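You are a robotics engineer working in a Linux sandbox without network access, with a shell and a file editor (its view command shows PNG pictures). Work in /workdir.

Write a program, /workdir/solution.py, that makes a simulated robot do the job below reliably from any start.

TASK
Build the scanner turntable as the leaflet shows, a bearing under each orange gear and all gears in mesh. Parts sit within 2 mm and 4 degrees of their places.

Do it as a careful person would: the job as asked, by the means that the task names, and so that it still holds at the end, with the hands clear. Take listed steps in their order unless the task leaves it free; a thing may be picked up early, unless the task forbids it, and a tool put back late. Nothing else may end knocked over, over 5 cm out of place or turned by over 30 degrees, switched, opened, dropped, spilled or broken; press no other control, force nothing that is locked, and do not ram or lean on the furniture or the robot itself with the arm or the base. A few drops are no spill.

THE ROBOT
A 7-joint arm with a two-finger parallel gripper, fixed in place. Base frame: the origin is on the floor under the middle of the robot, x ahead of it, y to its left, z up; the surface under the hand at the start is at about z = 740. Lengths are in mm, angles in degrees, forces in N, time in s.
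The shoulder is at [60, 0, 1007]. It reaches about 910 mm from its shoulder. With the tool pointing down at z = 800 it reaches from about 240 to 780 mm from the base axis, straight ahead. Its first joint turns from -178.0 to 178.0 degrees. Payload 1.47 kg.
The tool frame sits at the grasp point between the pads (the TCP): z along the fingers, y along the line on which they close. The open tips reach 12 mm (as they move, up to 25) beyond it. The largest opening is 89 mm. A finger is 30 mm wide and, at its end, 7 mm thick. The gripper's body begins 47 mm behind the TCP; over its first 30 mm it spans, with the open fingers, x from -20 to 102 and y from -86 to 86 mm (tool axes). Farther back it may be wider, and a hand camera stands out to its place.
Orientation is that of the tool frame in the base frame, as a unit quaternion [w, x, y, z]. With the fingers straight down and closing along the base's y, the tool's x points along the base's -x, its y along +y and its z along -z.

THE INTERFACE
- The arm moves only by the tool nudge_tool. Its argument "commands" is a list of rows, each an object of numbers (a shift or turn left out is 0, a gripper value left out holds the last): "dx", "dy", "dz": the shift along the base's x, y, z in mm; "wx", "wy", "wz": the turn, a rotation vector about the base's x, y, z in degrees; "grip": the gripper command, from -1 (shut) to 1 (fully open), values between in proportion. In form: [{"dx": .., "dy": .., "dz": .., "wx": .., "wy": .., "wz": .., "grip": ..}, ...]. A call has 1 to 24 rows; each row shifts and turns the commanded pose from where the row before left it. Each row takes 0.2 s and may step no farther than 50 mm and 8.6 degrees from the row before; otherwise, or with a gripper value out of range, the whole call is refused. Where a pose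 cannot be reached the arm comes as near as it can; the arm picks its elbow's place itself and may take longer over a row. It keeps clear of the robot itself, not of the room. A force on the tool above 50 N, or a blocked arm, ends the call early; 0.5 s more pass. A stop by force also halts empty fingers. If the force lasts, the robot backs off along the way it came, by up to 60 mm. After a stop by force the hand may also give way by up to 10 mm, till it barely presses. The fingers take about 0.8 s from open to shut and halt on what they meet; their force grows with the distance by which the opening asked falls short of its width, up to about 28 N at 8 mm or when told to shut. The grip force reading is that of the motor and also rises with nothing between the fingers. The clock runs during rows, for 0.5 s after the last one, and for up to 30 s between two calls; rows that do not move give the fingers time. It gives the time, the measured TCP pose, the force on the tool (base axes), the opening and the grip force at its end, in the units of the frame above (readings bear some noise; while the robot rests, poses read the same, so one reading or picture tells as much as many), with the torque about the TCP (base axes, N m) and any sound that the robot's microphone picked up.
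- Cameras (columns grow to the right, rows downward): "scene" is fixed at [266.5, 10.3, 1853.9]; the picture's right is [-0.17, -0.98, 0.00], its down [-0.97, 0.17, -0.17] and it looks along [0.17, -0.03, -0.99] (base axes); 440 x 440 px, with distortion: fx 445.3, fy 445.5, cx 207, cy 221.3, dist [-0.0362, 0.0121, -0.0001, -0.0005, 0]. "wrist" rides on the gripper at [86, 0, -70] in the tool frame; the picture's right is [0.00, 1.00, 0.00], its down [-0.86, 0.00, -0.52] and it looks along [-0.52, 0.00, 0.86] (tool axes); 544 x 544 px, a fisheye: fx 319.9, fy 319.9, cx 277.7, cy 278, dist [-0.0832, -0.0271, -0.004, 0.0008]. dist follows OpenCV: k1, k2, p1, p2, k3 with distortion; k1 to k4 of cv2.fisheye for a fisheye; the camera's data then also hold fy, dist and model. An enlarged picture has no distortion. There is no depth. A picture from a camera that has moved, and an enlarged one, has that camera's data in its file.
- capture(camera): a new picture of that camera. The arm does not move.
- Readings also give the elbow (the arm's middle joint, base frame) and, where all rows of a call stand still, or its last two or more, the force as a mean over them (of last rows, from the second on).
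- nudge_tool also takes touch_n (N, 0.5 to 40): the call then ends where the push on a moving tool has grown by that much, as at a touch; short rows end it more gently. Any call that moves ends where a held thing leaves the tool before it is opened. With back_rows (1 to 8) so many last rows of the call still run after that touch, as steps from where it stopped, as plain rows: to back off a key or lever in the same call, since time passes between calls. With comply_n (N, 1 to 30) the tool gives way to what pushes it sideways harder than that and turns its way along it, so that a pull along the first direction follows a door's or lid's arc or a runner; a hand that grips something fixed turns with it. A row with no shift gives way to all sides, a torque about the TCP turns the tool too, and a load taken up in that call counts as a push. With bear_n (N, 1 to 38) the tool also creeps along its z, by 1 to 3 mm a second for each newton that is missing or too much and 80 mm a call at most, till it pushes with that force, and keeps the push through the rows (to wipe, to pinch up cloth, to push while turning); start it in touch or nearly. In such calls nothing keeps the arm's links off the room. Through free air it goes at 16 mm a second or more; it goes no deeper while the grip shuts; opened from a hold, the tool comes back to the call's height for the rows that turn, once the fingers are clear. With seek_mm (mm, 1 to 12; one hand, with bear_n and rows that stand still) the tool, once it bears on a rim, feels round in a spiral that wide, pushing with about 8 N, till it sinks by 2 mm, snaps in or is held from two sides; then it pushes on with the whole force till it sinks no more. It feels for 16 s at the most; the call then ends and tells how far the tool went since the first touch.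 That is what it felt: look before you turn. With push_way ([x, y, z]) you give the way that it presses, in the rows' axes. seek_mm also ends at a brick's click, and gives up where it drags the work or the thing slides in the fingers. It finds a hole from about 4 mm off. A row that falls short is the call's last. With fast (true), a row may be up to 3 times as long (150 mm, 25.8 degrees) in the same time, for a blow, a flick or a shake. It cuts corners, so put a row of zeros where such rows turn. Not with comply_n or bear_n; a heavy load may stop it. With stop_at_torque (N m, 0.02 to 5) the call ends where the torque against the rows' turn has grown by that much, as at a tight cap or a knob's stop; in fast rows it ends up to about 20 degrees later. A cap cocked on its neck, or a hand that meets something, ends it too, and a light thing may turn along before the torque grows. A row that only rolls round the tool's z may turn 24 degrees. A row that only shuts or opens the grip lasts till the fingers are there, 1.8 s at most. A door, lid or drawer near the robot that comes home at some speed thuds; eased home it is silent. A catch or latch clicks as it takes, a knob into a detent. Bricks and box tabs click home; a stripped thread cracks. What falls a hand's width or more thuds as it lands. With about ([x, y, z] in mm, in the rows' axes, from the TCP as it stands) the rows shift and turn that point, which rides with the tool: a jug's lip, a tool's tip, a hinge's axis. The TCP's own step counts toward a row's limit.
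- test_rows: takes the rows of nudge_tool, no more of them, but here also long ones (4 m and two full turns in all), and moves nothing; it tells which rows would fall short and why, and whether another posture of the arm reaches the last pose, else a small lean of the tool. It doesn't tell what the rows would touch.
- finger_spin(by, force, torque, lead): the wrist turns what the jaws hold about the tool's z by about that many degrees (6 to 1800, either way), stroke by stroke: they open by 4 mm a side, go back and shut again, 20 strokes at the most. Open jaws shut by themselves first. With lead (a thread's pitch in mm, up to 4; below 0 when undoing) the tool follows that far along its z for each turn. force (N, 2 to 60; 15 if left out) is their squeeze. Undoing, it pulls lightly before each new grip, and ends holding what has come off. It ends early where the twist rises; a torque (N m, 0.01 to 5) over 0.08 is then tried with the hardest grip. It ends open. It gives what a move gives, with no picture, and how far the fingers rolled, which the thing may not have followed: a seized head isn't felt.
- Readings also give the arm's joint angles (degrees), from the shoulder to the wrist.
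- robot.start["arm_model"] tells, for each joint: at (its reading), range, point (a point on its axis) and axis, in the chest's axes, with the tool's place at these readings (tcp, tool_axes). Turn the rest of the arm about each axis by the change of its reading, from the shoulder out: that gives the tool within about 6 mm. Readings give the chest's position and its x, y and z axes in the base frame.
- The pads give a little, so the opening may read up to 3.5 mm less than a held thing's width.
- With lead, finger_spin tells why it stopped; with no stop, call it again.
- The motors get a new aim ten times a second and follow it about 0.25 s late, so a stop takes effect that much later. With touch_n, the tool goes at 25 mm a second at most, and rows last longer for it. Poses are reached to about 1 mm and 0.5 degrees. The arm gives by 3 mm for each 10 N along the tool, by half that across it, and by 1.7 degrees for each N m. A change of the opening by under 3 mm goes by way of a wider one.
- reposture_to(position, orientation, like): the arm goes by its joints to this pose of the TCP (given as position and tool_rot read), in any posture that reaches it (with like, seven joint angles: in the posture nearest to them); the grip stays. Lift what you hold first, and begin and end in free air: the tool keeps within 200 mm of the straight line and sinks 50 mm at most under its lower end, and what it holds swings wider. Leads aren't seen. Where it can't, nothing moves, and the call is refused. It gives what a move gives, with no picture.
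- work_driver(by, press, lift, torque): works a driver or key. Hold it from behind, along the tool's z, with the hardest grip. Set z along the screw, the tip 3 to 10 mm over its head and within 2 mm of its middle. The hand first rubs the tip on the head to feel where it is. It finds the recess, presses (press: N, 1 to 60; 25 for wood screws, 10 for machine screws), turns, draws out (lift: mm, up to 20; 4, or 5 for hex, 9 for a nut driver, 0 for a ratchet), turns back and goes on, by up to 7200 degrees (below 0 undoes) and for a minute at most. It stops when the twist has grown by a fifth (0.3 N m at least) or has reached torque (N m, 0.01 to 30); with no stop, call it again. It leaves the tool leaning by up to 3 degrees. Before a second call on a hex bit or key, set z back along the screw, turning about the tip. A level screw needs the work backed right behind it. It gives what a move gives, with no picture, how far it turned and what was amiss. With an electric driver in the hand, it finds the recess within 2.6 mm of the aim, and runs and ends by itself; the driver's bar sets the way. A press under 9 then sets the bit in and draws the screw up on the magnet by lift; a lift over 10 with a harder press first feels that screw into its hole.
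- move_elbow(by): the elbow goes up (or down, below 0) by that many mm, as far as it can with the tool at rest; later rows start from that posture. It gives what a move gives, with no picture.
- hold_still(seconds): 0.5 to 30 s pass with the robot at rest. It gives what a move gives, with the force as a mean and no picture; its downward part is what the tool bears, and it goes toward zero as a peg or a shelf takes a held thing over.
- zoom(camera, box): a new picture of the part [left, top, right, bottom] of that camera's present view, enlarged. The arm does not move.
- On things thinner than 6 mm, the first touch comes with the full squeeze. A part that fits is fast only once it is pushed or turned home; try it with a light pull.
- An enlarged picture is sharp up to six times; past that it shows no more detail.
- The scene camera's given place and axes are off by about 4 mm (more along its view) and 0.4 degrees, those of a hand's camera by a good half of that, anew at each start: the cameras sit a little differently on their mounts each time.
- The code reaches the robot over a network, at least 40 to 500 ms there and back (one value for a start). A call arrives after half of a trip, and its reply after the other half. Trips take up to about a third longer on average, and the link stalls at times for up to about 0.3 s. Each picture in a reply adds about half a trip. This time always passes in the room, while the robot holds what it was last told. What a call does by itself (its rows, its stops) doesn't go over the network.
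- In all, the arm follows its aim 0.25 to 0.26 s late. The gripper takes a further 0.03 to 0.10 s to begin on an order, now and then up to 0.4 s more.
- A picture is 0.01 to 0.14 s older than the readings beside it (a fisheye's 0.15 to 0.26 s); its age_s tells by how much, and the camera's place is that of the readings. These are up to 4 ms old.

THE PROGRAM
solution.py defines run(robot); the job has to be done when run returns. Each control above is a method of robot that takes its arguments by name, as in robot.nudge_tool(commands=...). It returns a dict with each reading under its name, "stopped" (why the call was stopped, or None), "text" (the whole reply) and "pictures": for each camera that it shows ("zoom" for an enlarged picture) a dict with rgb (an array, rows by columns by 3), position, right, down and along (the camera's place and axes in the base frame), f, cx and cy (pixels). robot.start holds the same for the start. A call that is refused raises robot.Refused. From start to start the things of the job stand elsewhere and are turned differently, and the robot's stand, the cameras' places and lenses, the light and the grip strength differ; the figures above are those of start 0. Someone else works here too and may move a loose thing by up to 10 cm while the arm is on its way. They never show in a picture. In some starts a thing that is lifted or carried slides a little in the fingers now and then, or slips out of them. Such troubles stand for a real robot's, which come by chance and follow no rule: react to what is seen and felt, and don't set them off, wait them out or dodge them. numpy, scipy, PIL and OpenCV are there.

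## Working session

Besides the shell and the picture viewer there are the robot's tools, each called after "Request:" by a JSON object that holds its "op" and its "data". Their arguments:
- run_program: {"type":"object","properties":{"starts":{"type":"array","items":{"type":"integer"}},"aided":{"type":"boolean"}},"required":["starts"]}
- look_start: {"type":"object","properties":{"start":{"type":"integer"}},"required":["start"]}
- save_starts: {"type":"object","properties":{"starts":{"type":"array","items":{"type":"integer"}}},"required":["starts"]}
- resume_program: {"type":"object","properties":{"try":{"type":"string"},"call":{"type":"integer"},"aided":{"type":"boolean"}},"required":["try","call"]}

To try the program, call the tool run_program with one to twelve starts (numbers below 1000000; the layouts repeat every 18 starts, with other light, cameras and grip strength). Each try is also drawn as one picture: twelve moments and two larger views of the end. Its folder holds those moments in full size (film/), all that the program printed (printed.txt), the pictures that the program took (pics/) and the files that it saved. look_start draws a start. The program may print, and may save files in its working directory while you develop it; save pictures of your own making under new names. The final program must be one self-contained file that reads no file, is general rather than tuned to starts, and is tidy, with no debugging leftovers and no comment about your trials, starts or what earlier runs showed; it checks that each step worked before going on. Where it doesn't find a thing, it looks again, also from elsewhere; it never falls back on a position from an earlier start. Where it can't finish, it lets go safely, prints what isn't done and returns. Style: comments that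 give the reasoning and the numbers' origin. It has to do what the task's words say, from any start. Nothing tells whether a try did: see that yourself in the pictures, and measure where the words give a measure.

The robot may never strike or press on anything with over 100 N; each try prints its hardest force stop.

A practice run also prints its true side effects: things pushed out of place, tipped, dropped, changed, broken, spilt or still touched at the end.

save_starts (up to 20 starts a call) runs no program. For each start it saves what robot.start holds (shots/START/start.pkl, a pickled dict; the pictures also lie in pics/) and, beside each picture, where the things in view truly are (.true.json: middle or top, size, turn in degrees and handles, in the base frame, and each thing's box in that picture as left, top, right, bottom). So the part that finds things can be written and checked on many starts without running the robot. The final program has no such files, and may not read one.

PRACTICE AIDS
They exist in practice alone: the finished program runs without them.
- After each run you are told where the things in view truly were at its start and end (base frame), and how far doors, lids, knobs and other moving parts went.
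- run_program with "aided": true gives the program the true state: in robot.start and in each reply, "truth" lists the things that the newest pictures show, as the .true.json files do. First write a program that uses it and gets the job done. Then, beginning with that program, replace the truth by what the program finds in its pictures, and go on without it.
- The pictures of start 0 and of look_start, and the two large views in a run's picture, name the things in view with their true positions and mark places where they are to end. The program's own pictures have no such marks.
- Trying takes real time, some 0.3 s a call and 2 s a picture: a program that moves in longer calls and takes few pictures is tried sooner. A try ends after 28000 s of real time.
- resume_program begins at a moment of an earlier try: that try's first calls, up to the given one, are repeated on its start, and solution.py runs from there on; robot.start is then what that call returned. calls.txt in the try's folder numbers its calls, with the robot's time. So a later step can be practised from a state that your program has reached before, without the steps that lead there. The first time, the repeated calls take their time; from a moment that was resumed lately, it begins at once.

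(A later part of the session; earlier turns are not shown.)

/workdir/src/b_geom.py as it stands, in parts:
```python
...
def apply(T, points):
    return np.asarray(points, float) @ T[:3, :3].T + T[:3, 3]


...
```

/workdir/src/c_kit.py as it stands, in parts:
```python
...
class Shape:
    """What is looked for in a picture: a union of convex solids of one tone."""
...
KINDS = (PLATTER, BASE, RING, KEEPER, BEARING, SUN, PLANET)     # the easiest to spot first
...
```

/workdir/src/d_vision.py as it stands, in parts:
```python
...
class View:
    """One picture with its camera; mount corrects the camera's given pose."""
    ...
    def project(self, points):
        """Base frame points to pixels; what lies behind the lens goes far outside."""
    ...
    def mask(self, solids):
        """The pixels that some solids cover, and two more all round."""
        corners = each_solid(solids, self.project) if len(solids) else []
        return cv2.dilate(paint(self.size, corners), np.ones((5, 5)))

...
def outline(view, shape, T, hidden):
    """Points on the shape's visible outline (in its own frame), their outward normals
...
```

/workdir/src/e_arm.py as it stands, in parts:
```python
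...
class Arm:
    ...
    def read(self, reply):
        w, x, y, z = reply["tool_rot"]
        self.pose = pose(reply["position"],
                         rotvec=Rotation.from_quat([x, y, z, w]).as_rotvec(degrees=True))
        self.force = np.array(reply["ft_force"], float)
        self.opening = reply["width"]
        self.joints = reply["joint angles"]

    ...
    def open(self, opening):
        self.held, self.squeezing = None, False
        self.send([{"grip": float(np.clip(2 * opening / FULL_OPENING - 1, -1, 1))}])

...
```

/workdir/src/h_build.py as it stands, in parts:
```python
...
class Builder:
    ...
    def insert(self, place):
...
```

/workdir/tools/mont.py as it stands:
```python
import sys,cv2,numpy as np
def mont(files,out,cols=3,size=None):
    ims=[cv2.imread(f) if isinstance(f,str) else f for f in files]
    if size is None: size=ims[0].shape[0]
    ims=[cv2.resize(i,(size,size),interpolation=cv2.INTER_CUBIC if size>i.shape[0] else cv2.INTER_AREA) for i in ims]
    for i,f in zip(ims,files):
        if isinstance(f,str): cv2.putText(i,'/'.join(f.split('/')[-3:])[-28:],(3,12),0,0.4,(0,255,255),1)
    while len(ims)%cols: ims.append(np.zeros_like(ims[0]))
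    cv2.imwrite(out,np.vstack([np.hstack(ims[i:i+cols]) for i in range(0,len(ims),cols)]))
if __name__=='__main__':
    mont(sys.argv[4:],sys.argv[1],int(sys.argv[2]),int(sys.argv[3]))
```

View /workdir/runs/011_start0/film.png

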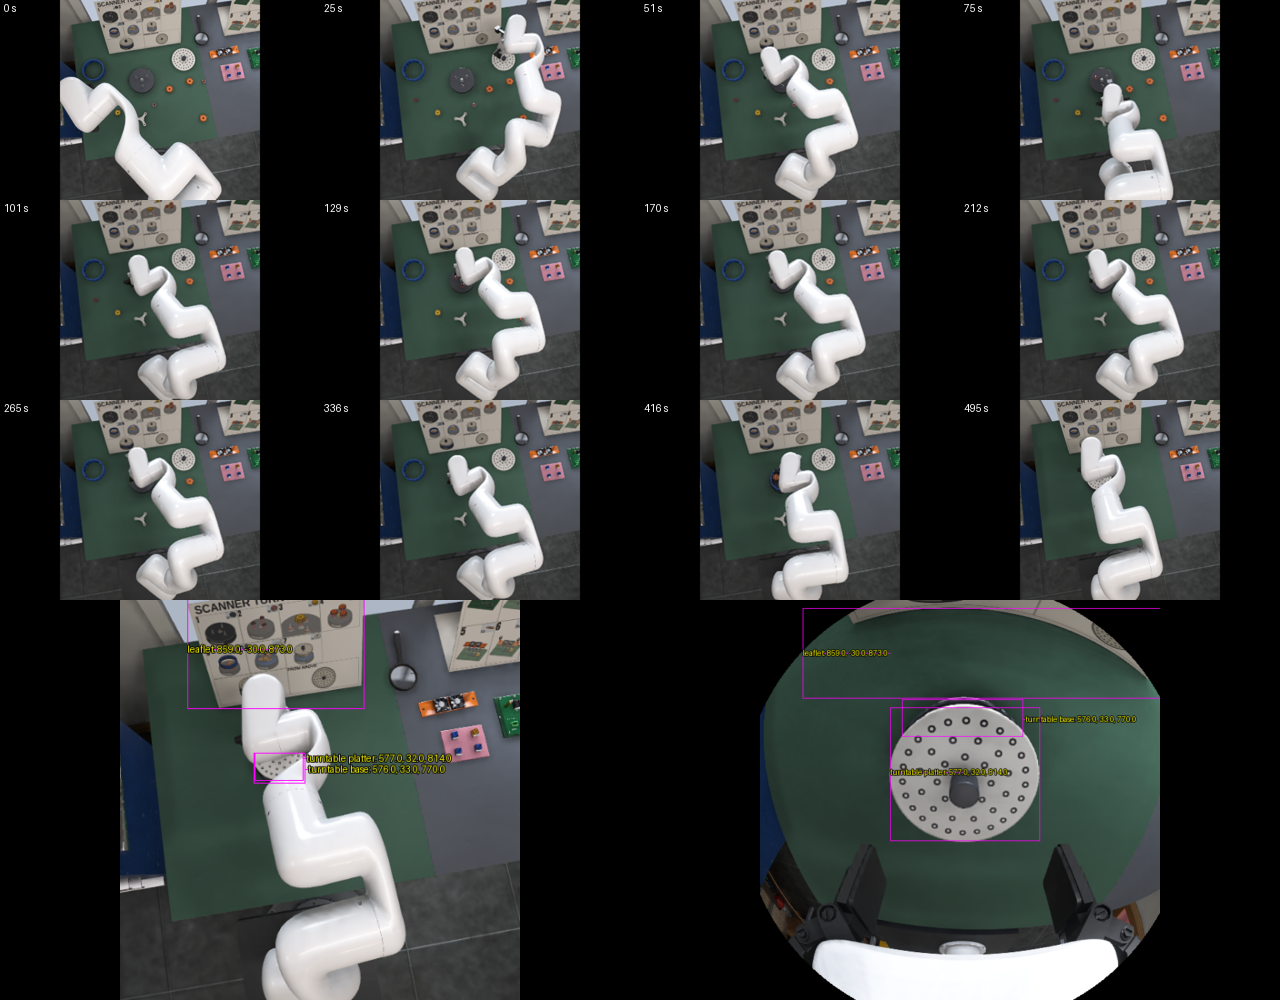

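```bash
cd /workdir; grep -v truth runs/011_start0/log.txt | cut -c1-190 | sed -n 50,135p
```

```text
[ 18    21]    fit 18 platter F (658.66,-233.11,740.58) y19.9 t0.1 1.00 #21
[ 19    25]    nudge 14  [660.1, -233.5, 859.8] F [-0.5, 0.3, 0.6] M [-0.01, 0.0, 0.01] w 88.7 j7 -29.0  
[ 20    25]    fit 20 platter F (657.93,-235.19,740.63) y19.9 t0.1 1.00 #22
[ 21    29]    nudge 14  [658.6, -235.8, 839.3] F [0.3, 0.7, 0.5] M [-0.01, -0.02, -0.03] w 88.7 j7 -113.4  
[ 22    29]    fit 22 platter F (659.94,-235.25,740.72) y19.9 t0.2 1.00 #23
[ 22    29] mount True [-0.24 -1.1  -0.13] [0.1  0.02 0.01]
[ 22    29]      (659.16,-234.40,739.89) y19.9 t0.1
[ 22    29]      (659.34,-234.22,739.98) y19.9 t0.1
[ 22    29]      (659.08,-234.49,740.02) y19.9 t0.1
[ 22    29]      (659.25,-234.14,740.11) y19.9 t0.1
[ 22    29] > pick bearing
[ 23    31]    nudge 6  [513.3, -319.3, 826.1] F [1.0, 0.6, 0.9] M [-0.04, 0.04, 0.01] w 88.7 j7 -99.6  
[ 24    32]    nudge 4  [512.3, -320.8, 791.2] F [0.3, -1.5, 0.0] M [0.01, 0.01, 0.03] w 88.7 j7 -98.1  
[ 24    32] > examine bearing  
[ 25    32]    fit 25 bearing F (511.95,-324.57,740.08) y0.3 t0.2 1.00 #24
[ 25    32]    fit 25 bearing L (511.93,-324.64,740.00) y0.1 t0.0 1.00 #25
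[ 25    32] < examine (511.93,-324.64,740.00) y0.1 t0.0
[ 26    34]    nudge 3  [511.9, -325.4, 780.1] F [-0.5, 0.4, 0.7] M [0.03, -0.01, -0.01] w 88.7 j7 -98.1  
[ 27    36]    nudge 1  [511.9, -325.3, 780.2] F [-0.4, 0.2, -0.3] M [0.02, -0.02, 0.02] w 37.8 j7 -98.1  
[ 28    38]    nudge 5 {'touch_n': 4} [511.8, -324.7, 765.4] F [0.6, 1.0, -0.3] M [0.0, 0.02, 0.0] w 37.8 j7 -97.4  
[ 29    39]    nudge 1  [511.6, -324.8, 766.6] F [-1.0, -0.1, 1.0] M [-0.01, 0.01, 0.02] w 21.7 j7 -97.4  
[ 29    39] > insert 
[ 29    39] > line_up 
[ 30    40]    nudge 3  [511.2, -324.1, 841.6] F [-0.6, -0.3, -0.9] M [0.05, 0.0, 0.01] w 21.7 j7 -100.9  
[ 31    44]    nudge 15  [591.3, 53.0, 840.6] F [-1.2, 1.1, 0.2] M [0.02, 0.0, -0.01] w 21.1 j7 11.4  
[ 32    44]    fit 32 white L (574.07,26.42,740.00) y57.2 t0.0 0.07 #26
[ 32    44]    fit 32 white L (569.73,20.18,740.00) y58.0 t0.0 0.94 #27
[ 32    44]    fit 32 white L (569.73,20.17,740.00) y58.0 t0.0 0.94 #28
[ 33    44]    fit 33 bearing F (592.34,53.61,810.74) y-77.3 t0.5 1.00 #29
[ 33    44] < line_up (586.84,48.18,804.86) y18.2 t0.5
[ 34    46]    nudge 3  [587.5, 47.3, 835.1] F [0.1, -1.5, -0.6] M [0.04, 0.03, 0.01] w 21.1 j7 5.9  
[ 35    47]    nudge 1 {'touch_n': 4} [587.5, 47.2, 832.9] F [-0.1, 0.4, 0.0] M [-0.02, -0.03, 0.0] w 21.1 j7 6.1  
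[ 36    51]    nudge 24 {'touch_n': 6} [587.7, 48.1, 819.8] F [-1.1, -0.2, 1.2] M [0.02, 0.0, 0.0] w 21.1 j7 7.6 stopped in row 15: the force on the tool changed by as much as was asked; the
[ 37    52]    nudge 3  [587.7, 48.1, 819.9] F [-0.8, -0.7, 0.1] M [-0.04, -0.02, 0.02] w 21.1 j7 7.6  
[ 38    53]    nudge 3  [587.2, 47.5, 833.8] F [0.4, 0.2, 0.0] M [-0.02, 0.01, 0.0] w 21.1 j7 6.5  
[ 38    53] > line_up 
[ 39    55]    nudge 3  [586.5, 49.0, 843.4] F [0.2, 0.1, 0.2] M [0.0, 0.01, -0.01] w 21.1 j7 6.4  
[ 40    55]    fit 40 white L (569.57,19.91,740.00) y58.1 t0.0 0.97 #30
[ 40    55]    fit 40 white L (569.56,19.91,740.00) y58.1 t0.0 0.96 #31
[ 40    55]    fit 40 white L (569.57,19.91,740.00) y58.1 t0.0 0.97 #32
[ 41    55]    fit 41 bearing F (587.28,49.01,813.90) y-72.5 t0.3 1.00 #33
[ 41    55]    fit 41 bearing L (586.95,48.91,813.54) y-72.5 t0.2 1.00 #34
[ 41    55] < line_up (586.81,48.63,804.86) y18.5 t0.5
[ 42    57]    nudge 3  [587.0, 48.9, 837.9] F [0.0, 0.3, -0.1] M [-0.02, 0.02, 0.0] w 21.1 j7 6.3  
[ 43    58]    nudge 2 {'touch_n': 4} [587.1, 48.7, 832.9] F [-0.2, 0.4, 0.0] M [0.0, 0.01, 0.05] w 21.1 j7 6.6  
[ 44    63]    nudge 24 {'touch_n': 6} [587.0, 48.4, 805.1] F [-1.1, 0.8, 2.9] M [0.02, 0.0, 0.04] w 21.1 j7 8.2  
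[ 45    64]    nudge 1 {'touch_n': 6} [587.0, 48.5, 805.1] F [-2.0, -0.4, 5.1] M [0.01, 0.03, -0.06] w 21.1 j7 8.2  
[ 46    66]    nudge 1  [587.0, 48.4, 805.1] F [0.4, -0.2, -0.3] M [0.03, 0.01, 0.02] w 29.0 j7 8.2  
[ 46    66] > empty_hand
[ 47    68]    nudge 5  [586.5, 47.9, 849.1] F [0.1, 0.0, 0.0] M [-0.04, -0.03, 0.0] w 29.0 j7 5.0  
[ 48    69]    nudge 1  [586.7, 47.6, 848.9] F [1.0, -0.8, 0.2] M [-0.02, -0.02, 0.02] w 88.7 j7 5.0  
[ 48    69] > inspect bearing 
[ 48    69] > overlook
[ 49    71]    nudge 6  [485.8, -3.1, 831.2] F [-0.2, -0.1, 0.0] M [0.02, -0.01, 0.01] w 88.7 j7 -8.1  
[ 50    71]    fit 50 white+red L (570.01,20.17,740.00) y58.0 t0.0 1.00 #35
[ 50    71]    fit 50 white+red L (570.01,20.17,740.00) y58.0 t0.0 0.99 #36
[ 50    71]    fit 50 white+red L (570.01,20.17,740.00) y58.0 t0.0 0.99 #37
[ 50    71]    fit 50 bearing F (587.88,48.74,775.25) y58.2 t0.3 1.00 #38
[ 50    71]    fit 50 bearing L (587.90,48.77,775.00) y58.0 t0.0 1.00 #39
[ 50    71] PRINT The bearing is in its place.
[ 50    71] > pick bearing
[ 51    73]    nudge 2  [429.9, -19.2, 825.2] F [-0.1, -0.3, 0.5] M [0.04, 0.02, 0.01] w 88.7 j7 -12.0  
[ 52    75]    nudge 4  [428.6, -18.5, 791.7] F [-0.1, -0.2, 0.4] M [0.0, 0.0, -0.01] w 88.7 j7 0.4  
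[ 52    75] > examine bearing  
[ 53    75]    fit 53 bearing F (426.07,-24.39,739.73) y-0.1 t0.2 1.00 #40
[ 53    75]    fit 53 bearing L (426.26,-24.37,740.00) y0.1 t0.0 1.00 #41
[ 53    75] < examine (426.26,-24.37,740.00) y0.1 t0.0
[ 54    76]    nudge 3  [426.5, -24.2, 791.7] F [0.7, 0.0, -0.1] M [-0.01, 0.0, 0.01] w 88.7 j7 -1.3  
[ 54    76] > examine bearing  
[ 55    76]    fit 55 bearing F (426.18,-24.34,739.61) y0.1 t0.2 1.00 #42
[ 55    76]    fit 55 bearing L (426.46,-24.33,740.00) y0.0 t0.0 1.00 #43
[ 55    76] < examine (426.46,-24.33,740.00) y0.0 t0.0
[ 56    78]    nudge 3  [426.5, -24.2, 780.2] F [0.0, 0.3, -0.5] M [0.0, 0.03, -0.01] w 88.7 j7 3.8  
[ 57    80]    nudge 1  [426.5, -24.2, 780.2] F [-0.1, 0.0, 0.2] M [0.0, -0.03, 0.01] w 38.4 j7 3.8  
[ 58    81]    nudge 5 {'touch_n': 4} [426.6, -24.7, 765.5] F [0.2, -0.3, 0.0] M [0.0, -0.01, 0.02] w 38.4 j7 9.9  
[ 59    83]    nudge 1  [426.6, -24.8, 765.6] F [0.3, 0.4, -0.2] M [0.0, 0.0, 0.01] w 22.1 j7 9.9  
[ 59    83] > insert 
[ 59    83] > line_up 
[ 60    84]    nudge 3  [425.6, -24.2, 839.7] F [-0.1, 0.2, 0.3] M [0.0, 0.0, 0.01] w 22.1 j7 -19.1  
[ 61    86]    nudge 6  [536.4, 19.2, 840.3] F [1.1, -0.1, 0.1] M [0.04, -0.02, -0.01] w 22.1 j7 17.9  
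[ 62    86]    fit 62 white+red L (569.46,20.33,740.00) y58.0 t0.0 0.98 #44
[ 62    86]    fit 62 white+red L (569.46,20.33,740.00) y58.0 t0.0 1.00 #45
[ 62    86]    fit 62 white+red L (569.46,20.34,740.00) y58.0 t0.0 0.99 #46
[ 63    86]    fit 63 bearing F (535.67,20.24,814.63) y2.1 t0.2 1.00 #47
[ 63    86]    fit 63 bearing L (535.73,20.28,814.70) y2.0 t0.3 1.00 #48
[ 63    86] < line_up (536.47,20.54,800.61) y3.8 t0.2
```

```bash
cd /workdir && grep -v truth runs/011_start0/log.txt | awk '/> pick sun/{f=1} f' | cut -c1-150 | head -120
```

```text
[ 94   136] > pick sun gear
[ 95   139]    nudge 6  [420.5, 187.5, 823.7] F [-0.4, 0.3, -0.6] M [-0.02, 0.0, -0.02] w 88.8 j7 10.5  
[ 96   140]    nudge 3  [421.3, 186.0, 796.9] F [-0.3, 0.4, 0.0] M [-0.03, -0.02, 0.03] w 88.8 j7 17.4  
[ 96   140] > examine sun gear  
[ 97   140]    fit 97 sun gear F (416.22,178.52,739.18) y12.8 t0.2 0.95 #68
[ 97   140]    fit 97 sun gear L (416.80,178.84,740.00) y12.8 t0.0 0.97 #69
[ 97   140] < examine (416.80,178.84,740.00) y12.8 t0.0
[ 98   142]    nudge 3  [417.1, 179.0, 798.0] F [-0.3, 0.1, -0.5] M [-0.01, 0.0, -0.01] w 88.8 j7 15.2  
[ 98   142] > examine sun gear  
[ 99   142]    fit 99 sun gear F (416.28,178.53,738.60) y12.8 t0.2 0.97 #70
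[ 99   142] < examine (416.28,178.53,738.60) y12.8 t0.2
[100   144]    nudge 3  [416.1, 178.6, 784.6] F [0.3, -0.6, 0.6] M [0.01, -0.04, 0.03] w 88.8 j7 18.3  
[101   145]    nudge 1  [416.1, 178.6, 784.7] F [0.1, 0.2, -0.7] M [0.03, -0.01, 0.01] w 50.1 j7 18.3  
[102   147]    nudge 5 {'touch_n': 4} [416.5, 178.5, 771.3] F [-0.4, 0.3, 0.0] M [-0.02, 0.0, 0.0] w 50.1 j7 21.3  
[103   148]    nudge 1  [416.6, 178.3, 771.6] F [-0.3, 0.1, -0.4] M [-0.01, -0.02, -0.03] w 33.7 j7 20.9  
[103   148] > insert 
[103   148] > line_up 
[104   150]    nudge 3  [415.8, 178.2, 847.4] F [0.1, 0.6, 0.8] M [-0.01, -0.07, 0.02] w 33.7 j7 9.2  
[105   152]    nudge 10  [569.9, 19.7, 847.7] F [-0.2, 0.5, 0.7] M [0.03, -0.02, -0.02] w 33.7 j7 -5.4  
[106   152]    fit 106 red+white L (569.28,20.00,740.00) y57.8 t0.0 1.00 #71
[106   152]    fit 106 red+white L (569.28,20.00,740.00) y57.8 t0.0 1.00 #72
[106   152]    fit 106 red+white L (569.28,20.00,740.00) y57.8 t0.0 1.00 #73
[107   152]    fit 107 sun gear F (569.05,19.25,814.49) y12.6 t0.1 0.88 #74
[107   152]    fit 107 sun gear L (569.21,19.34,814.70) y12.6 t0.2 0.89 #75
[107   152] < line_up (569.88,20.40,808.00) y28.2 t0.1
[108   155]    nudge 3  [569.9, 20.6, 841.4] F [0.1, 0.8, -0.2] M [0.01, 0.0, 0.0] w 33.7 j7 -4.9  
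[109   156]    nudge 5 {'touch_n': 4} [570.1, 21.0, 825.3] F [0.6, 0.7, 0.4] M [0.01, -0.03, 0.0] w 33.7 j7 -3.5  
[110   159]    nudge 16 {'touch_n': 6} [569.7, 20.6, 818.7] F [-0.7, -0.8, 0.9] M [-0.04, -0.01, 0.02] w 33.7 j7 -3.1 stopped in row 9: the force on t
[111   160]    nudge 3  [569.7, 20.5, 818.7] F [-0.4, -0.8, -0.7] M [0.0, 0.01, -0.01] w 33.7 j7 -3.1  
[112   161]    nudge 2  [570.3, 20.4, 824.7] F [0.8, 0.1, -0.2] M [0.0, 0.04, -0.01] w 33.7 j7 -3.6  
[112   161] > line_up 
[113   163]    nudge 3  [569.9, 21.0, 846.7] F [0.2, 0.1, -0.3] M [0.04, 0.02, 0.02] w 33.7 j7 -5.4  
[114   163]    fit 114 red+white L (569.57,20.16,739.99) y57.8 t0.0 1.00 #76
[114   163]    fit 114 red+white L (569.57,20.16,739.99) y57.8 t0.0 1.00 #77
[114   163]    fit 114 red+white L (569.57,20.16,739.99) y57.8 t0.0 1.00 #78
[115   163]    fit 115 sun gear F (569.12,20.64,813.37) y13.1 t0.2 0.88 #79
[115   163]    fit 115 sun gear L (569.38,20.77,813.70) y13.1 t0.1 0.89 #80
[115   163] < line_up (570.06,20.43,807.99) y28.1 t0.1
[116   165]    nudge 3  [570.3, 20.6, 840.3] F [-0.2, 0.5, -0.3] M [0.04, 0.02, -0.04] w 33.7 j7 -4.5  
[117   166]    nudge 4 {'touch_n': 4} [570.6, 20.5, 825.1] F [0.0, 0.4, -0.5] M [0.01, 0.03, -0.02] w 33.7 j7 -3.4  
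[118   169]    nudge 16 {'touch_n': 6} [569.7, 20.3, 818.8] F [-0.1, 0.1, 0.5] M [0.03, 0.01, 0.04] w 33.7 j7 -3.0 stopped in row 10: the force on the
[119   170]    nudge 3  [569.7, 20.3, 818.8] F [0.0, -0.7, -0.1] M [0.01, 0.04, 0.0] w 33.7 j7 -3.0  
[120   172]    nudge 2  [570.3, 20.0, 824.6] F [-0.3, 0.4, -0.5] M [-0.01, 0.01, 0.0] w 33.7 j7 -3.6  
[120   172] > line_up 
[121   173]    nudge 3  [569.6, 21.0, 846.8] F [-0.5, 0.1, -0.4] M [-0.01, -0.02, 0.0] w 33.7 j7 -5.4  
[122   173]    fit 122 red+white L (569.46,20.14,739.99) y57.8 t0.0 1.00 #81
[122   173]    fit 122 red+white L (569.46,20.14,739.99) y57.8 t0.0 1.00 #82
[122   173]    fit 122 red+white L (569.46,20.14,739.99) y57.8 t0.0 1.00 #83
[123   173]    fit 123 sun gear F (569.00,20.20,813.73) y12.8 t0.3 0.86 #84
[123   173]    fit 123 sun gear L (569.02,20.23,813.80) y12.7 t0.1 0.87 #85
[123   173] < line_up (570.08,20.91,807.99) y28.2 t0.1
[124   175]    nudge 3  [569.7, 21.0, 841.0] F [0.4, 0.7, -0.3] M [0.03, 0.0, 0.01] w 33.7 j7 -5.0  
[125   177]    nudge 4 {'touch_n': 4} [570.0, 20.4, 825.0] F [-0.1, 1.0, -0.8] M [0.01, 0.0, 0.02] w 33.7 j7 -3.8  
[126   179]    nudge 16 {'touch_n': 6} [569.7, 20.2, 818.8] F [-1.0, 0.1, 0.5] M [-0.01, 0.03, 0.0] w 33.7 j7 -3.4 stopped in row 10: the force on the
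[127   181]    nudge 3  [569.7, 20.2, 818.8] F [-0.3, -0.1, 0.1] M [0.03, 0.03, 0.03] w 33.7 j7 -3.4  
[128   182]    nudge 2  [569.6, 20.1, 824.7] F [0.0, -0.3, -0.2] M [0.01, 0.01, -0.01] w 33.7 j7 -3.9  
[128   182] PRINT Trying again: the sun gear sticks 11 mm above its seat.
[128   182] > empty_hand
[129   183]    nudge 1  [569.4, 21.6, 847.6] F [-0.5, 0.6, 0.3] M [0.05, 0.03, -0.03] w 33.7 j7 -5.7  
[130   185]    nudge 8  [418.1, 177.7, 846.1] F [0.2, -0.5, -0.4] M [0.09, 0.0, -0.05] w 33.7 j7 -10.8  
[131   187]    nudge 4  [417.3, 179.4, 796.3] F [-0.9, -0.2, -0.4] M [0.01, -0.01, 0.04] w 33.7 j7 15.1  
[132   190]    nudge 14 {'touch_n': 3} [417.9, 180.0, 771.4] F [-0.3, 0.1, 0.5] M [0.0, -0.02, -0.01] w 33.7 j7 21.0 stopped in row 14: the force on t
[133   192]    nudge 3  [417.9, 180.0, 771.4] F [0.6, -0.3, 0.4] M [0.01, 0.02, 0.01] w 33.7 j7 21.0  
[134   193]    nudge 1  [417.9, 180.0, 771.4] F [0.3, -0.2, 0.1] M [-0.01, 0.02, 0.03] w 41.6 j7 21.0  
[135   195]    nudge 8  [417.5, 180.1, 850.0] F [1.0, 0.3, 0.9] M [0.0, -0.04, -0.01] w 41.6 j7 -11.8  
[136   197]    nudge 1  [417.4, 180.1, 849.9] F [-0.3, 1.1, -0.8] M [0.0, 0.02, 0.02] w 88.7 j7 -11.7  
[136   197] > pick sun gear
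[137   198]    nudge 4  [416.6, 178.7, 796.6] F [-1.1, 1.3, -0.1] M [-0.03, 0.01, -0.02] w 88.7 j7 14.9  
[137   198] > examine sun gear  
[138   198]    fit 138 sun gear F (417.35,179.29,738.44) y13.0 t0.1 0.96 #86
[138   198]    fit 138 sun gear L (417.43,179.34,738.60) y12.9 t0.2 0.97 #87
[138   198] < examine (417.43,179.34,738.60) y12.9 t0.2
[139   200]    nudge 3  [417.6, 180.0, 784.9] F [0.7, 0.3, 0.1] M [-0.02, 0.01, 0.0] w 88.7 j7 18.2  
[140   201]    nudge 1  [417.6, 180.0, 784.9] F [0.5, -0.2, -1.0] M [-0.02, 0.01, 0.01] w 49.5 j7 18.2  
[141   203]    nudge 5 {'touch_n': 4} [417.4, 180.0, 771.6] F [1.0, 0.2, 0.2] M [0.03, 0.01, -0.02] w 49.5 j7 21.2  
[142   204]    nudge 1  [417.5, 179.9, 771.7] F [0.3, 0.1, 0.0] M [-0.01, 0.03, 0.02] w 33.6 j7 21.1  
[142   204] > insert 
[142   204] > line_up 
[143   206]    nudge 3  [417.2, 179.0, 847.2] F [0.4, 0.5, 0.2] M [0.0, -0.02, 0.03] w 33.6 j7 -11.6  
[144   208]    nudge 10  [569.7, 20.7, 847.6] F [-0.3, 0.3, -0.2] M [0.02, 0.01, -0.02] w 33.6 j7 -6.6  
[145   208]    fit 145 red+white L (569.31,20.02,739.99) y57.8 t0.0 1.00 #88
[145   208]    fit 145 red+white L (569.31,20.02,739.99) y57.8 t0.0 1.00 #89
[145   208]    fit 145 red+white L (569.31,20.02,739.99) y57.8 t0.0 1.00 #90
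[146   208]    fit 146 sun gear F (569.17,20.53,814.54) y12.7 t0.2 0.87 #91
[146   208]    fit 146 sun gear L (569.11,20.50,814.50) y12.7 t0.2 0.87 #92
[146   208] < line_up (569.80,20.25,808.09) y27.8 t0.2
[147   211]    nudge 3  [569.5, 21.0, 841.9] F [0.7, -0.7, -1.0] M [0.03, 0.01, 0.02] w 33.6 j7 -6.2  
[148   212]    nudge 5 {'touch_n': 4} [570.0, 20.5, 824.8] F [-0.3, 0.0, 0.4] M [0.02, -0.03, 0.01] w 33.6 j7 -5.0  
[149   215]    nudge 15 {'touch_n': 6} [569.4, 20.0, 819.2] F [-0.6, 0.3, 0.7] M [-0.02, -0.02, -0.03] w 33.6 j7 -3.9 stopped in row 8: the force on t
[150   216]    nudge 3  [569.4, 20.1, 819.2] F [-0.2, 0.7, -0.2] M [0.01, -0.01, 0.05] w 33.6 j7 -3.9  
[151   217]    nudge 2  [570.2, 20.5, 825.2] F [-0.3, 0.1, 0.0] M [0.01, -0.07, 0.03] w 33.6 j7 -4.4  
[151   217] > line_up 
[152   218]    nudge 3  [569.6, 20.4, 846.8] F [0.3, 0.9, 0.0] M [-0.01, 0.0, -0.01] w 33.6 j7 -6.3  
[153   218]    fit 153 red+white L (569.63,20.21,739.99) y57.8 t0.0 0.99 #93
[153   218]    fit 153 red+white L (569.63,20.21,739.99) y57.8 t0.0 1.00 #94
[153   218]    fit 153 red+white L (569.63,20.21,739.98) y57.8 t0.0 0.99 #95
[154   218]    fit 154 sun gear F (569.27,20.08,813.27) y12.7 t0.1 0.87 #96
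[154   218]    fit 154 sun gear L (569.61,20.26,813.70) y12.7 t0.2 0.87 #97
[154   218] < line_up (569.53,20.38,808.09) y27.8 t0.2
[155   221]    nudge 3  [569.4, 20.1, 840.3] F [0.1, 0.6, -0.5] M [-0.02, 0.0, -0.03] w 33.6 j7 -5.8  
[156   222]    nudge 4 {'touch_n': 4} [569.8, 19.9, 825.5] F [0.3, 0.4, 0.3] M [-0.03, 0.01, 0.03] w 33.6 j7 -4.8  
[157   225]    nudge 16 {'touch_n': 6} [569.1, 20.0, 818.9] F [0.5, -0.2, 0.3] M [-0.05, -0.02, 0.02] w 33.6 j7 -4.1 stopped in row 9: the force on th
[158   226]    nudge 3  [569.2, 20.1, 819.1] F [-0.2, -0.2, -0.6] M [-0.01, -0.01, 0.0] w 33.6 j7 -4.1  
[159   227]    nudge 2  [569.9, 20.8, 825.5] F [0.3, 0.7, -0.2] M [-0.01, 0.0, -0.04] w 33.6 j7 -4.6  
[159   227] > line_up 
[160   229]    nudge 3  [569.0, 20.4, 846.8] F [0.9, -0.5, -1.0] M [0.0, -0.05, 0.02] w 33.6 j7 -6.5  
[161   229]    fit 161 red+white L (569.63,20.07,739.98) y57.7 t0.0 0.97 #98
[161   229]    fit 161 red+white L (569.63,20.07,739.98) y57.7 t0.0 0.97 #99
[161   229]    fit 161 red+white L (569.63,20.07,739.98) y57.7 t0.0 0.97 #100
[162   229]    fit 162 sun gear F (568.90,20.01,813.29) y12.7 t0.1 0.87 #101
[162   229]    fit 162 sun gear L (569.21,20.18,813.70) y12.7 t0.2 0.87 #102
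[162   229] < line_up (569.36,20.18,808.08) y27.8 t0.2
[163   231]    nudge 3  [569.6, 20.5, 841.1] F [0.4, -0.1, -0.1] M [0.03, -0.02, -0.03] w 33.6 j7 -6.0  
[164   233]    nudge 4 {'touch_n': 4} [569.8, 20.1, 824.4] F [-0.2, 0.3, 0.5] M [-0.03, 0.0, -0.01] w 33.6 j7 -4.9  
[165   235]    nudge 15 {'touch_n': 6} [569.0, 20.2, 818.8] F [-0.2, -0.8, -0.5] M [0.01, -0.01, -0.04] w 33.6 j7 -4.5 stopped in row 9: the force on 
[166   236]    nudge 3  [569.4, 20.1, 819.0] F [-1.2, -0.5, 0.5] M [0.0, 0.08, 0.0] w 33.6 j7 -4.6  
[167   238]    nudge 2  [569.5, 19.9, 825.2] F [-0.5, -0.2, 0.3] M [0.02, -0.03, -0.01] w 33.6 j7 -5.0  
[167   238] PRINT Trying again: the sun gear sticks 11 mm above its seat.
[167   238] > empty_hand
[168   238]    nudge 1  [569.9, 18.8, 846.4] F [0.0, -0.1, -1.0] M [0.01, 0.02, -0.01] w 33.6 j7 -7.0  
```

```bash
cd /workdir && cat > tools/lg.sh <<'E'
#!/bin/bash
# lg.sh run from to [pattern]
grep -v truth runs/$1/log.txt | awk -v a=$2 -v b=$3 '{n=substr($0,2,4)+0; if(n>=a&&n<=b)print}' | grep -E "${4:-.}" | sed -E "s/ M \[[^]]*\]//; s/: the force on the tool changed.*//; s/ +/ /g; s/\{'touch_n': ([0-9.]+)\}/t\1/" | cut -c1-170
E
chmod +x tools/lg.sh; tools/lg.sh 011_start0 180 340 'touch_n.: 6|line_up \(|PRINT|fit.* F |#.*xx|warm|red'| awk '!(/fit/ && $4==p && $5==q){print} {p=$4;q=$5}'
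```

```text
[184 265] fit 184 red+white L (569.48,20.16,739.98) y57.8 t0.0 1.00 #105
[185 265] fit 185 sun gear F (569.73,18.70,813.32) y12.7 t0.3 0.90 #108
[185 265] < line_up (570.17,20.59,807.18) y28.1 t0.2
[188 271] nudge 16 t6 [569.0, 20.4, 818.0] F [-0.4, -0.3, 1.0] w 33.6 j7 -4.3 stopped in row 9
[192 275] fit 192 red+white L (569.54,19.94,739.98) y57.8 t0.0 1.00 #110
[193 275] fit 193 sun gear F (569.59,20.21,813.29) y13.0 t0.2 0.89 #113
[193 275] < line_up (569.59,20.44,807.18) y28.1 t0.2
[196 282] nudge 16 t6 [569.2, 20.5, 806.7] F [-1.4, -2.5, 1.3] w 33.6 j7 -3.7 
[201 289] fit 201 red+warm L (570.23,19.59,739.98) y57.9 t0.0 0.54 #115
[201 289] fit 201 sun gear F (570.48,19.51,774.67) y73.9 t1.8 0.94 #122
[201 289] PRINT The sun gear is in its place.
[204 292] fit 204 planet gear F (499.36,-123.21,739.15) y6.4 t0.2 0.96 #124
[206 294] fit 206 planet gear F (499.56,-123.22,739.16) y6.3 t0.1 0.96 #126
[213 305] fit 213 red+warm L (569.78,19.26,739.97) y57.8 t0.0 1.00 #128
[214 305] fit 214 planet gear F (587.30,47.00,812.59) y68.6 t0.2 0.89 #135
[214 305] < line_up (587.38,48.57,802.68) y51.0 t0.2
[217 313] nudge 18 t6 [587.9, 48.5, 803.6] F [-1.5, -1.0, 4.1] w 41.5 j7 -20.2 
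[222 320] fit 222 warm+red L (570.78,19.82,739.98) y57.8 t0.0 0.62 #137
[222 320] fit 222 planet gear F (589.06,48.31,776.26) y-123.3 t0.4 0.91 #147
[222 320] PRINT The planet gear is in its place.
[225 324] fit 225 planet gear F (524.79,-244.27,739.15) y7.9 t0.0 0.96 #149
[232 336] fit 232 warm+red L (569.82,19.70,739.98) y57.7 t0.0 0.84 #151
[233 336] fit 233 planet gear F (536.10,22.62,813.70) y-26.7 t0.5 0.92 #161
[233 336] < line_up (537.42,21.04,801.98) y3.4 t0.2
[236 344] nudge 18 t6 [537.3, 21.1, 802.7] F [-0.5, -0.5, 1.1] w 41.7 j7 18.9 stopped in row 18
[242 351] fit 242 warm+red L (570.50,19.80,739.98) y57.7 t0.0 0.61 #163
[242 351] fit 242 planet gear F (537.03,21.17,775.87) y93.5 t1.3 0.90 #176
[242 351] PRINT The planet gear is in its place.
[245 357] fit 245 planet gear F (309.28,-276.58,739.00) y11.7 t0.2 0.96 #178
[247 358] fit 247 planet gear F (309.49,-276.37,739.45) y11.8 t0.1 0.97 #180
[254 370] fit 254 warm+red L (570.68,19.46,739.98) y57.4 t0.0 0.69 #182
[255 370] fit 255 planet gear F (588.89,-10.19,813.48) y46.5 t0.5 0.94 #195
[255 370] < line_up (584.94,-10.27,802.57) y112.0 t0.1
[258 379] nudge 18 t6 [585.6, -10.2, 803.6] F [-1.1, 0.0, 5.2] w 41.6 j7 -94.7 
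[263 385] fit 263 warm L (570.53,20.36,739.99) y57.4 t0.0 0.50 #197
[263 385] fit 263 planet gear F (586.73,-10.61,774.97) y22.0 t1.3 0.87 #213
[263 385] PRINT The planet gear is in its place.
[266 392] fit 266 ring gear F (677.39,279.60,740.28) y-3.8 t0.2 0.92 #215
[273 403] fit 273 warm L (570.45,20.46,739.99) y57.5 t0.0 0.77 #217
[274 403] fit 274 ring gear F (571.44,20.60,813.56) y-63.8 t0.4 0.74 #233
[274 403] < line_up (539.18,-29.27,817.48) y-31.2 t0.2
[277 412] nudge 17 t6 [539.6, -29.3, 817.4] F [0.7, 0.2, 2.1] w 7.2 j7 30.5 
[282 418] fit 282 warm L (570.63,19.47,739.99) y57.5 t0.0 0.50 #235
[282 418] fit 282 ring gear F (570.66,19.49,774.24) y57.2 t0.7 0.68 #251
[282 418] PRINT The ring gear is in its place.
[285 422] fit 285 keeper F (361.37,54.63,740.04) y-43.2 t0.1 0.99 #253
[287 424] fit 287 keeper F (361.44,54.77,739.87) y-43.2 t0.1 0.99 #255
[295 436] fit 295 warm L (569.60,20.33,739.99) y57.5 t0.0 0.65 #257
[296 436] fit 296 keeper F (572.31,21.17,814.06) y-61.6 t0.6 0.96 #273
[296 436] < line_up (576.34,30.73,812.90) y-33.0 t0.1
[299 443] nudge 12 t6 [576.6, 30.1, 812.3] F [1.6, -1.9, 0.5] w 57.3 j7 41.6 
[304 449] fit 304 warm L (569.82,19.99,739.99) y58.2 t0.0 0.02 #275
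[308 455] fit 308 warm F (580.37,39.20,738.01) y-63.2 t1.7 0.79 #291
[310 462] fit 310 warm L (580.87,38.80,740.00) y-63.0 t0.0 0.06 #293
[310 462] fit 310 keeper F (577.12,32.75,789.88) y-63.1 t0.3 1.00 #309
[310 462] PRINT The keeper is in its place.
[313 467] fit 313 platter F (659.12,-234.37,740.17) y19.9 t0.1 1.00 #311
[320 480] fit 320 warm L (577.57,33.04,740.00) y-62.8 t0.0 0.57 #313
[322 482] fit 322 platter F (577.30,32.41,814.18) y45.2 t0.4 1.00 #329
[322 482] < line_up (577.33,32.27,840.92) y4.1 t0.4
[325 488] nudge 10 t6 [577.1, 32.2, 840.3] F [-0.4, -0.1, -1.3] w 23.6 j7 3.0 
[329 491] fit 329 platter F (577.44,32.66,796.19) y-42.7 t0.1 1.00 #330
[329 491] PRINT The platter is in its place.
[331 495] PRINT The turntable is built.
```

```bash
cd /workdir && tools/lg.sh 011_start0 297 303 nudge; cat > tools/ov.py <<'E'
import sys,pickle,json,cv2,numpy as np
sys.path.insert(0,'/workdir'); sys.path.insert(0,'/workdir/tools')
import glob
exec(''.join(open(f).read() for f in sorted(glob.glob('/workdir/src/[a-h]_*.py'))))
from mont import mont
TONES={f.__name__:f for f in (red,warm,blue,white,black,not_green)}
def load(run,n,cam=None):
    f=glob.glob(f'/workdir/runs/{run}/pics/{n:03d}_*.png')[0]
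    p=json.load(open(f[:-3]+'json')); p['rgb']=cv2.imread(f)[...,::-1].copy()
    v=View(p)
    if cam is not None: v.pose=cam
    return v
def fits(run): return pickle.load(open(f'/workdir/runs/{run}/fits.pkl','rb'))
def shapes_of(r):
    out=[]
    for sol,name,face,period,scr in r['shapes']:
        out.append([k for k in KINDS if k.name==name][0].shape if sol is None else Shape([np.float64(s) for s in sol],TONES[name],face,period,[np.float64(s) for s in scr]))
    return out
def draw(v,shapes,T,hiders=(),S=2):
    im=cv2.resize(v.lens['rgb'][...,::-1],None,fx=S,fy=S,interpolation=cv2.INTER_CUBIC)
    for s in shapes:
        p,n,l=outline(v,s,T,v.mask([*hiders,*(apply(T,x) for x in s.screens)]))
        if len(p):
            for u in (v.project(apply(T,p))+.5)*S-.5: cv2.circle(im,(int(round(u[0])),int(round(u[1]))),1,(255,255,0),-1)
    return im
if __name__=='__main__':
    run=sys.argv[1]; F=fits(run); ims=[]
    for i in sys.argv[4:]:
        r=F[int(i)]; v=load(run,r['n'],r['cam']); im=draw(v,shapes_of(r),r['T'],r['hiders'])
        cv2.putText(im,f"#{i} n{r['n']} {r['share']:.2f}",(5,30),0,1,(0,255,255),2); ims.append(im)
    mont(ims,'/workdir/view/m.png',int(sys.argv[2]),int(sys.argv[3]))
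E
python3 tools/ov.py 011_start0 2 800 69 122 212 232
```

```text
[297 439] nudge 3 [576.4, 31.0, 829.9] F [-0.8, -0.2, -1.1] w 57.3 j7 40.7 
[298 440] nudge 2 t4 [576.8, 31.0, 825.1] F [0.3, -0.4, -0.2] w 57.3 j7 40.9 
[299 443] nudge 12 t6 [576.6, 30.1, 812.3] F [1.6, -1.9, 0.5] w 57.3 j7 41.6 
[300 444] nudge 1 [575.4, 30.4, 811.3] F [-2.0, -2.1, 0.3] w 62.0 j7 41.6 
[301 446] nudge 4 [576.3, 31.7, 850.6] F [0.4, -0.1, 0.2] w 62.0 j7 40.6 
[302 447] nudge 1 [576.1, 31.6, 850.2] F [0.7, -0.8, -0.4] w 88.6 j7 40.6 
[303 449] nudge 5 [498.2, 67.8, 832.2] F [1.0, -0.2, -1.0] w 88.6 j7 45.3 Traceback (most recent call last):
  File "/workdir/tools/ov.py", line 29, in <module>
    r=F[int(i)]; v=load(run,r['n'],r['cam']); im=draw(v,shapes_of(r),r['T'],r['hiders'])
                   ~~~~^^^^^^^^^^^^^^^^^^^^^
  File "/workdir/tools/ov.py", line 8, in load
    f=glob.glob(f'/workdir/runs/{run}/pics/{n:03d}_*.png')[0]
      ~~~~~~~~~~~~~~~~~~~~~~~~~~~~~~~~~~~~~~~~~~~~~~~~~~~~^^^
IndexError: list index out of range
```

View /workdir/view/m.png

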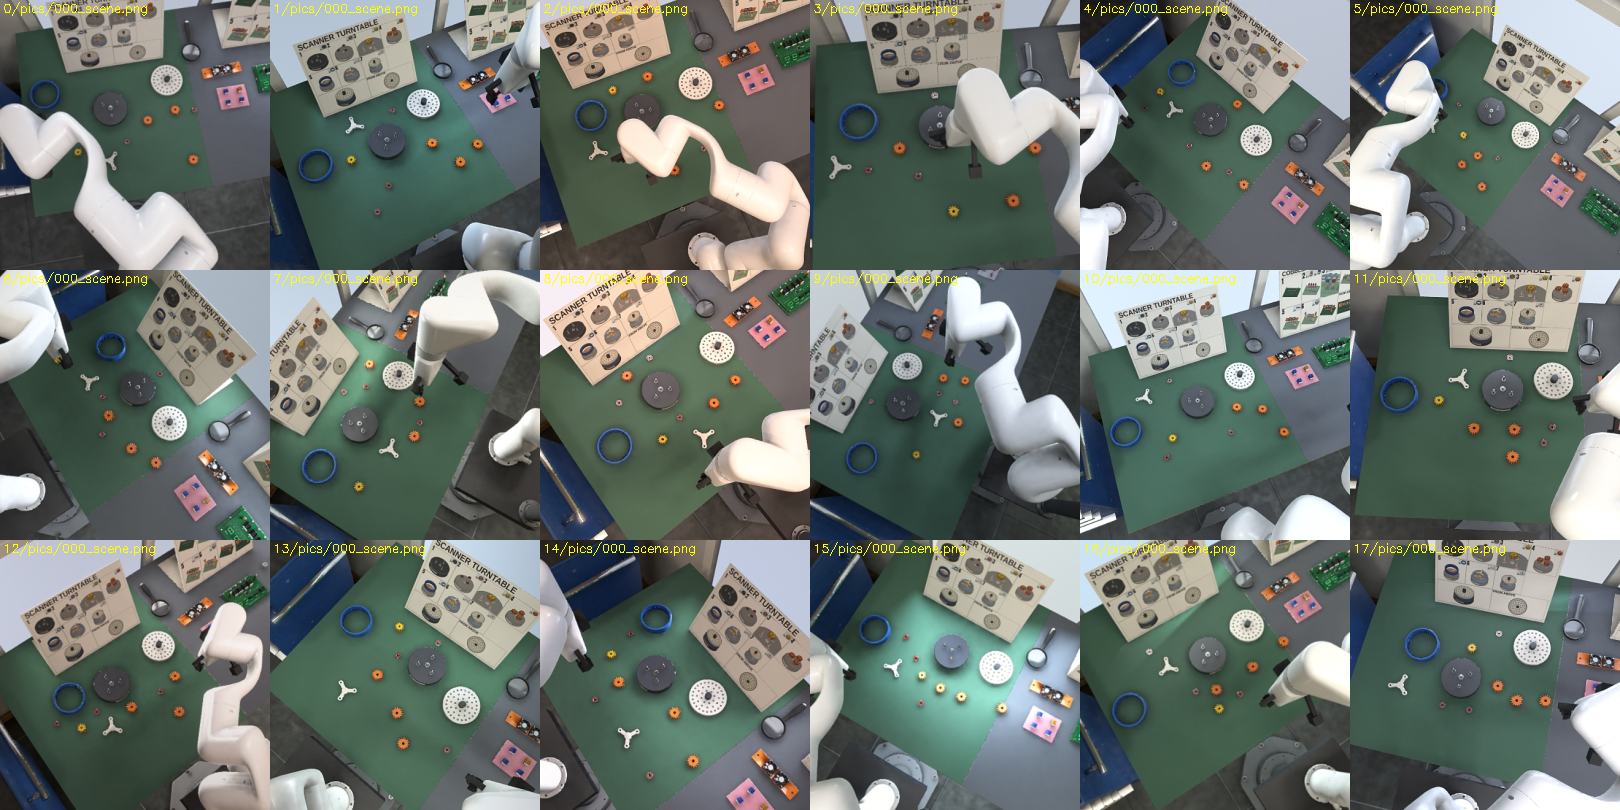

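```bash
cd /workdir && ls runs/011_start0/pics | grep png | tr '\n' ' '; head -5 runs/011_start0/calls.txt | cut -c1-200
```

```text
000_scene.png 000_wrist.png 003_scene.png 004_zoom.png 005_zoom.png 006_zoom.png 007_zoom.png 008_zoom.png 009_zoom.png 010_zoom.png 012_zoom.png 013_zoom.png 014_zoom.png 015_zoom.png 018_zoom.png 020_zoom.png 023_zoom.png 025_zoom.png 029_zoom.png 038_zoom.png 039_zoom.png 047_zoom.png 048_zoom.png 060_zoom.png 064_zoom.png 066_zoom.png 074_zoom.png 075_zoom.png 087_zoom.png 091_zoom.png 093_zoom.png 102_zoom.png 103_zoom.png 114_zoom.png 117_zoom.png 119_zoom.png 128_zoom.png 129_zoom.png 137_zoom.png 138_zoom.png 146_zoom.png 147_zoom.png 164_zoom.png 172_zoom.png 173_zoom.png 181_zoom.png 182_zoom.png 190_zoom.png 191_zoom.png 208_zoom.png 216_zoom.png 217_zoom.png 224_zoom.png 225_zoom.png 234_zoom.png 237_zoom.png 239_zoom.png 247_zoom.png 248_zoom.png 257_zoom.png 260_zoom.png 268_zoom.png 269_zoom.png 278_zoom.png 282_zoom.png 284_zoom.png 291_zoom.png 292_zoom.png 301_zoom.png 304_zoom.png 312_zoom.png 313_zoom.png 322_zoom.png 325_zoom.png 327_zoom.png 335_zoom.png 336_zoom.png 345_zoom.png 346_wrist.png 348_scene.png 349_zoom.png 351_zoom.png 354_zoom.png 362_zoom.png 364_zoom.png 371_zoom.png 1 3.6 s reposture_to
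2 4.9 s nudge_tool
3 5.2 s capture
4 5.6 s zoom
5 6.4 s zoom
```

```bash
cd /workdir && python3 - <<'E'
p='tools/ov.py'; s=open(p).read()
s=s.replace("""    f=glob.glob(f'/workdir/runs/{run}/pics/{n:03d}_*.png')[0]
""","""    f=picfile(run,n)
""").replace("def load(","""def picfile(run,n):
    calls=[int(l.split()[0]) for l in open(f'/workdir/runs/{run}/calls.txt') if l.split()[3] in('zoom','capture')]
    files=sorted((f for f in glob.glob(f'/workdir/runs/{run}/pics/*.png') if '/000_' not in f),key=lambda f:int(f.split('/')[-1].split('_')[0]))
    return files[calls.index(n)]
def load(""")
open(p,'w').write(s)
E
python3 tools/ov.py 011_start0 2 800 69 122 212 232
```

```text
(no output)
```

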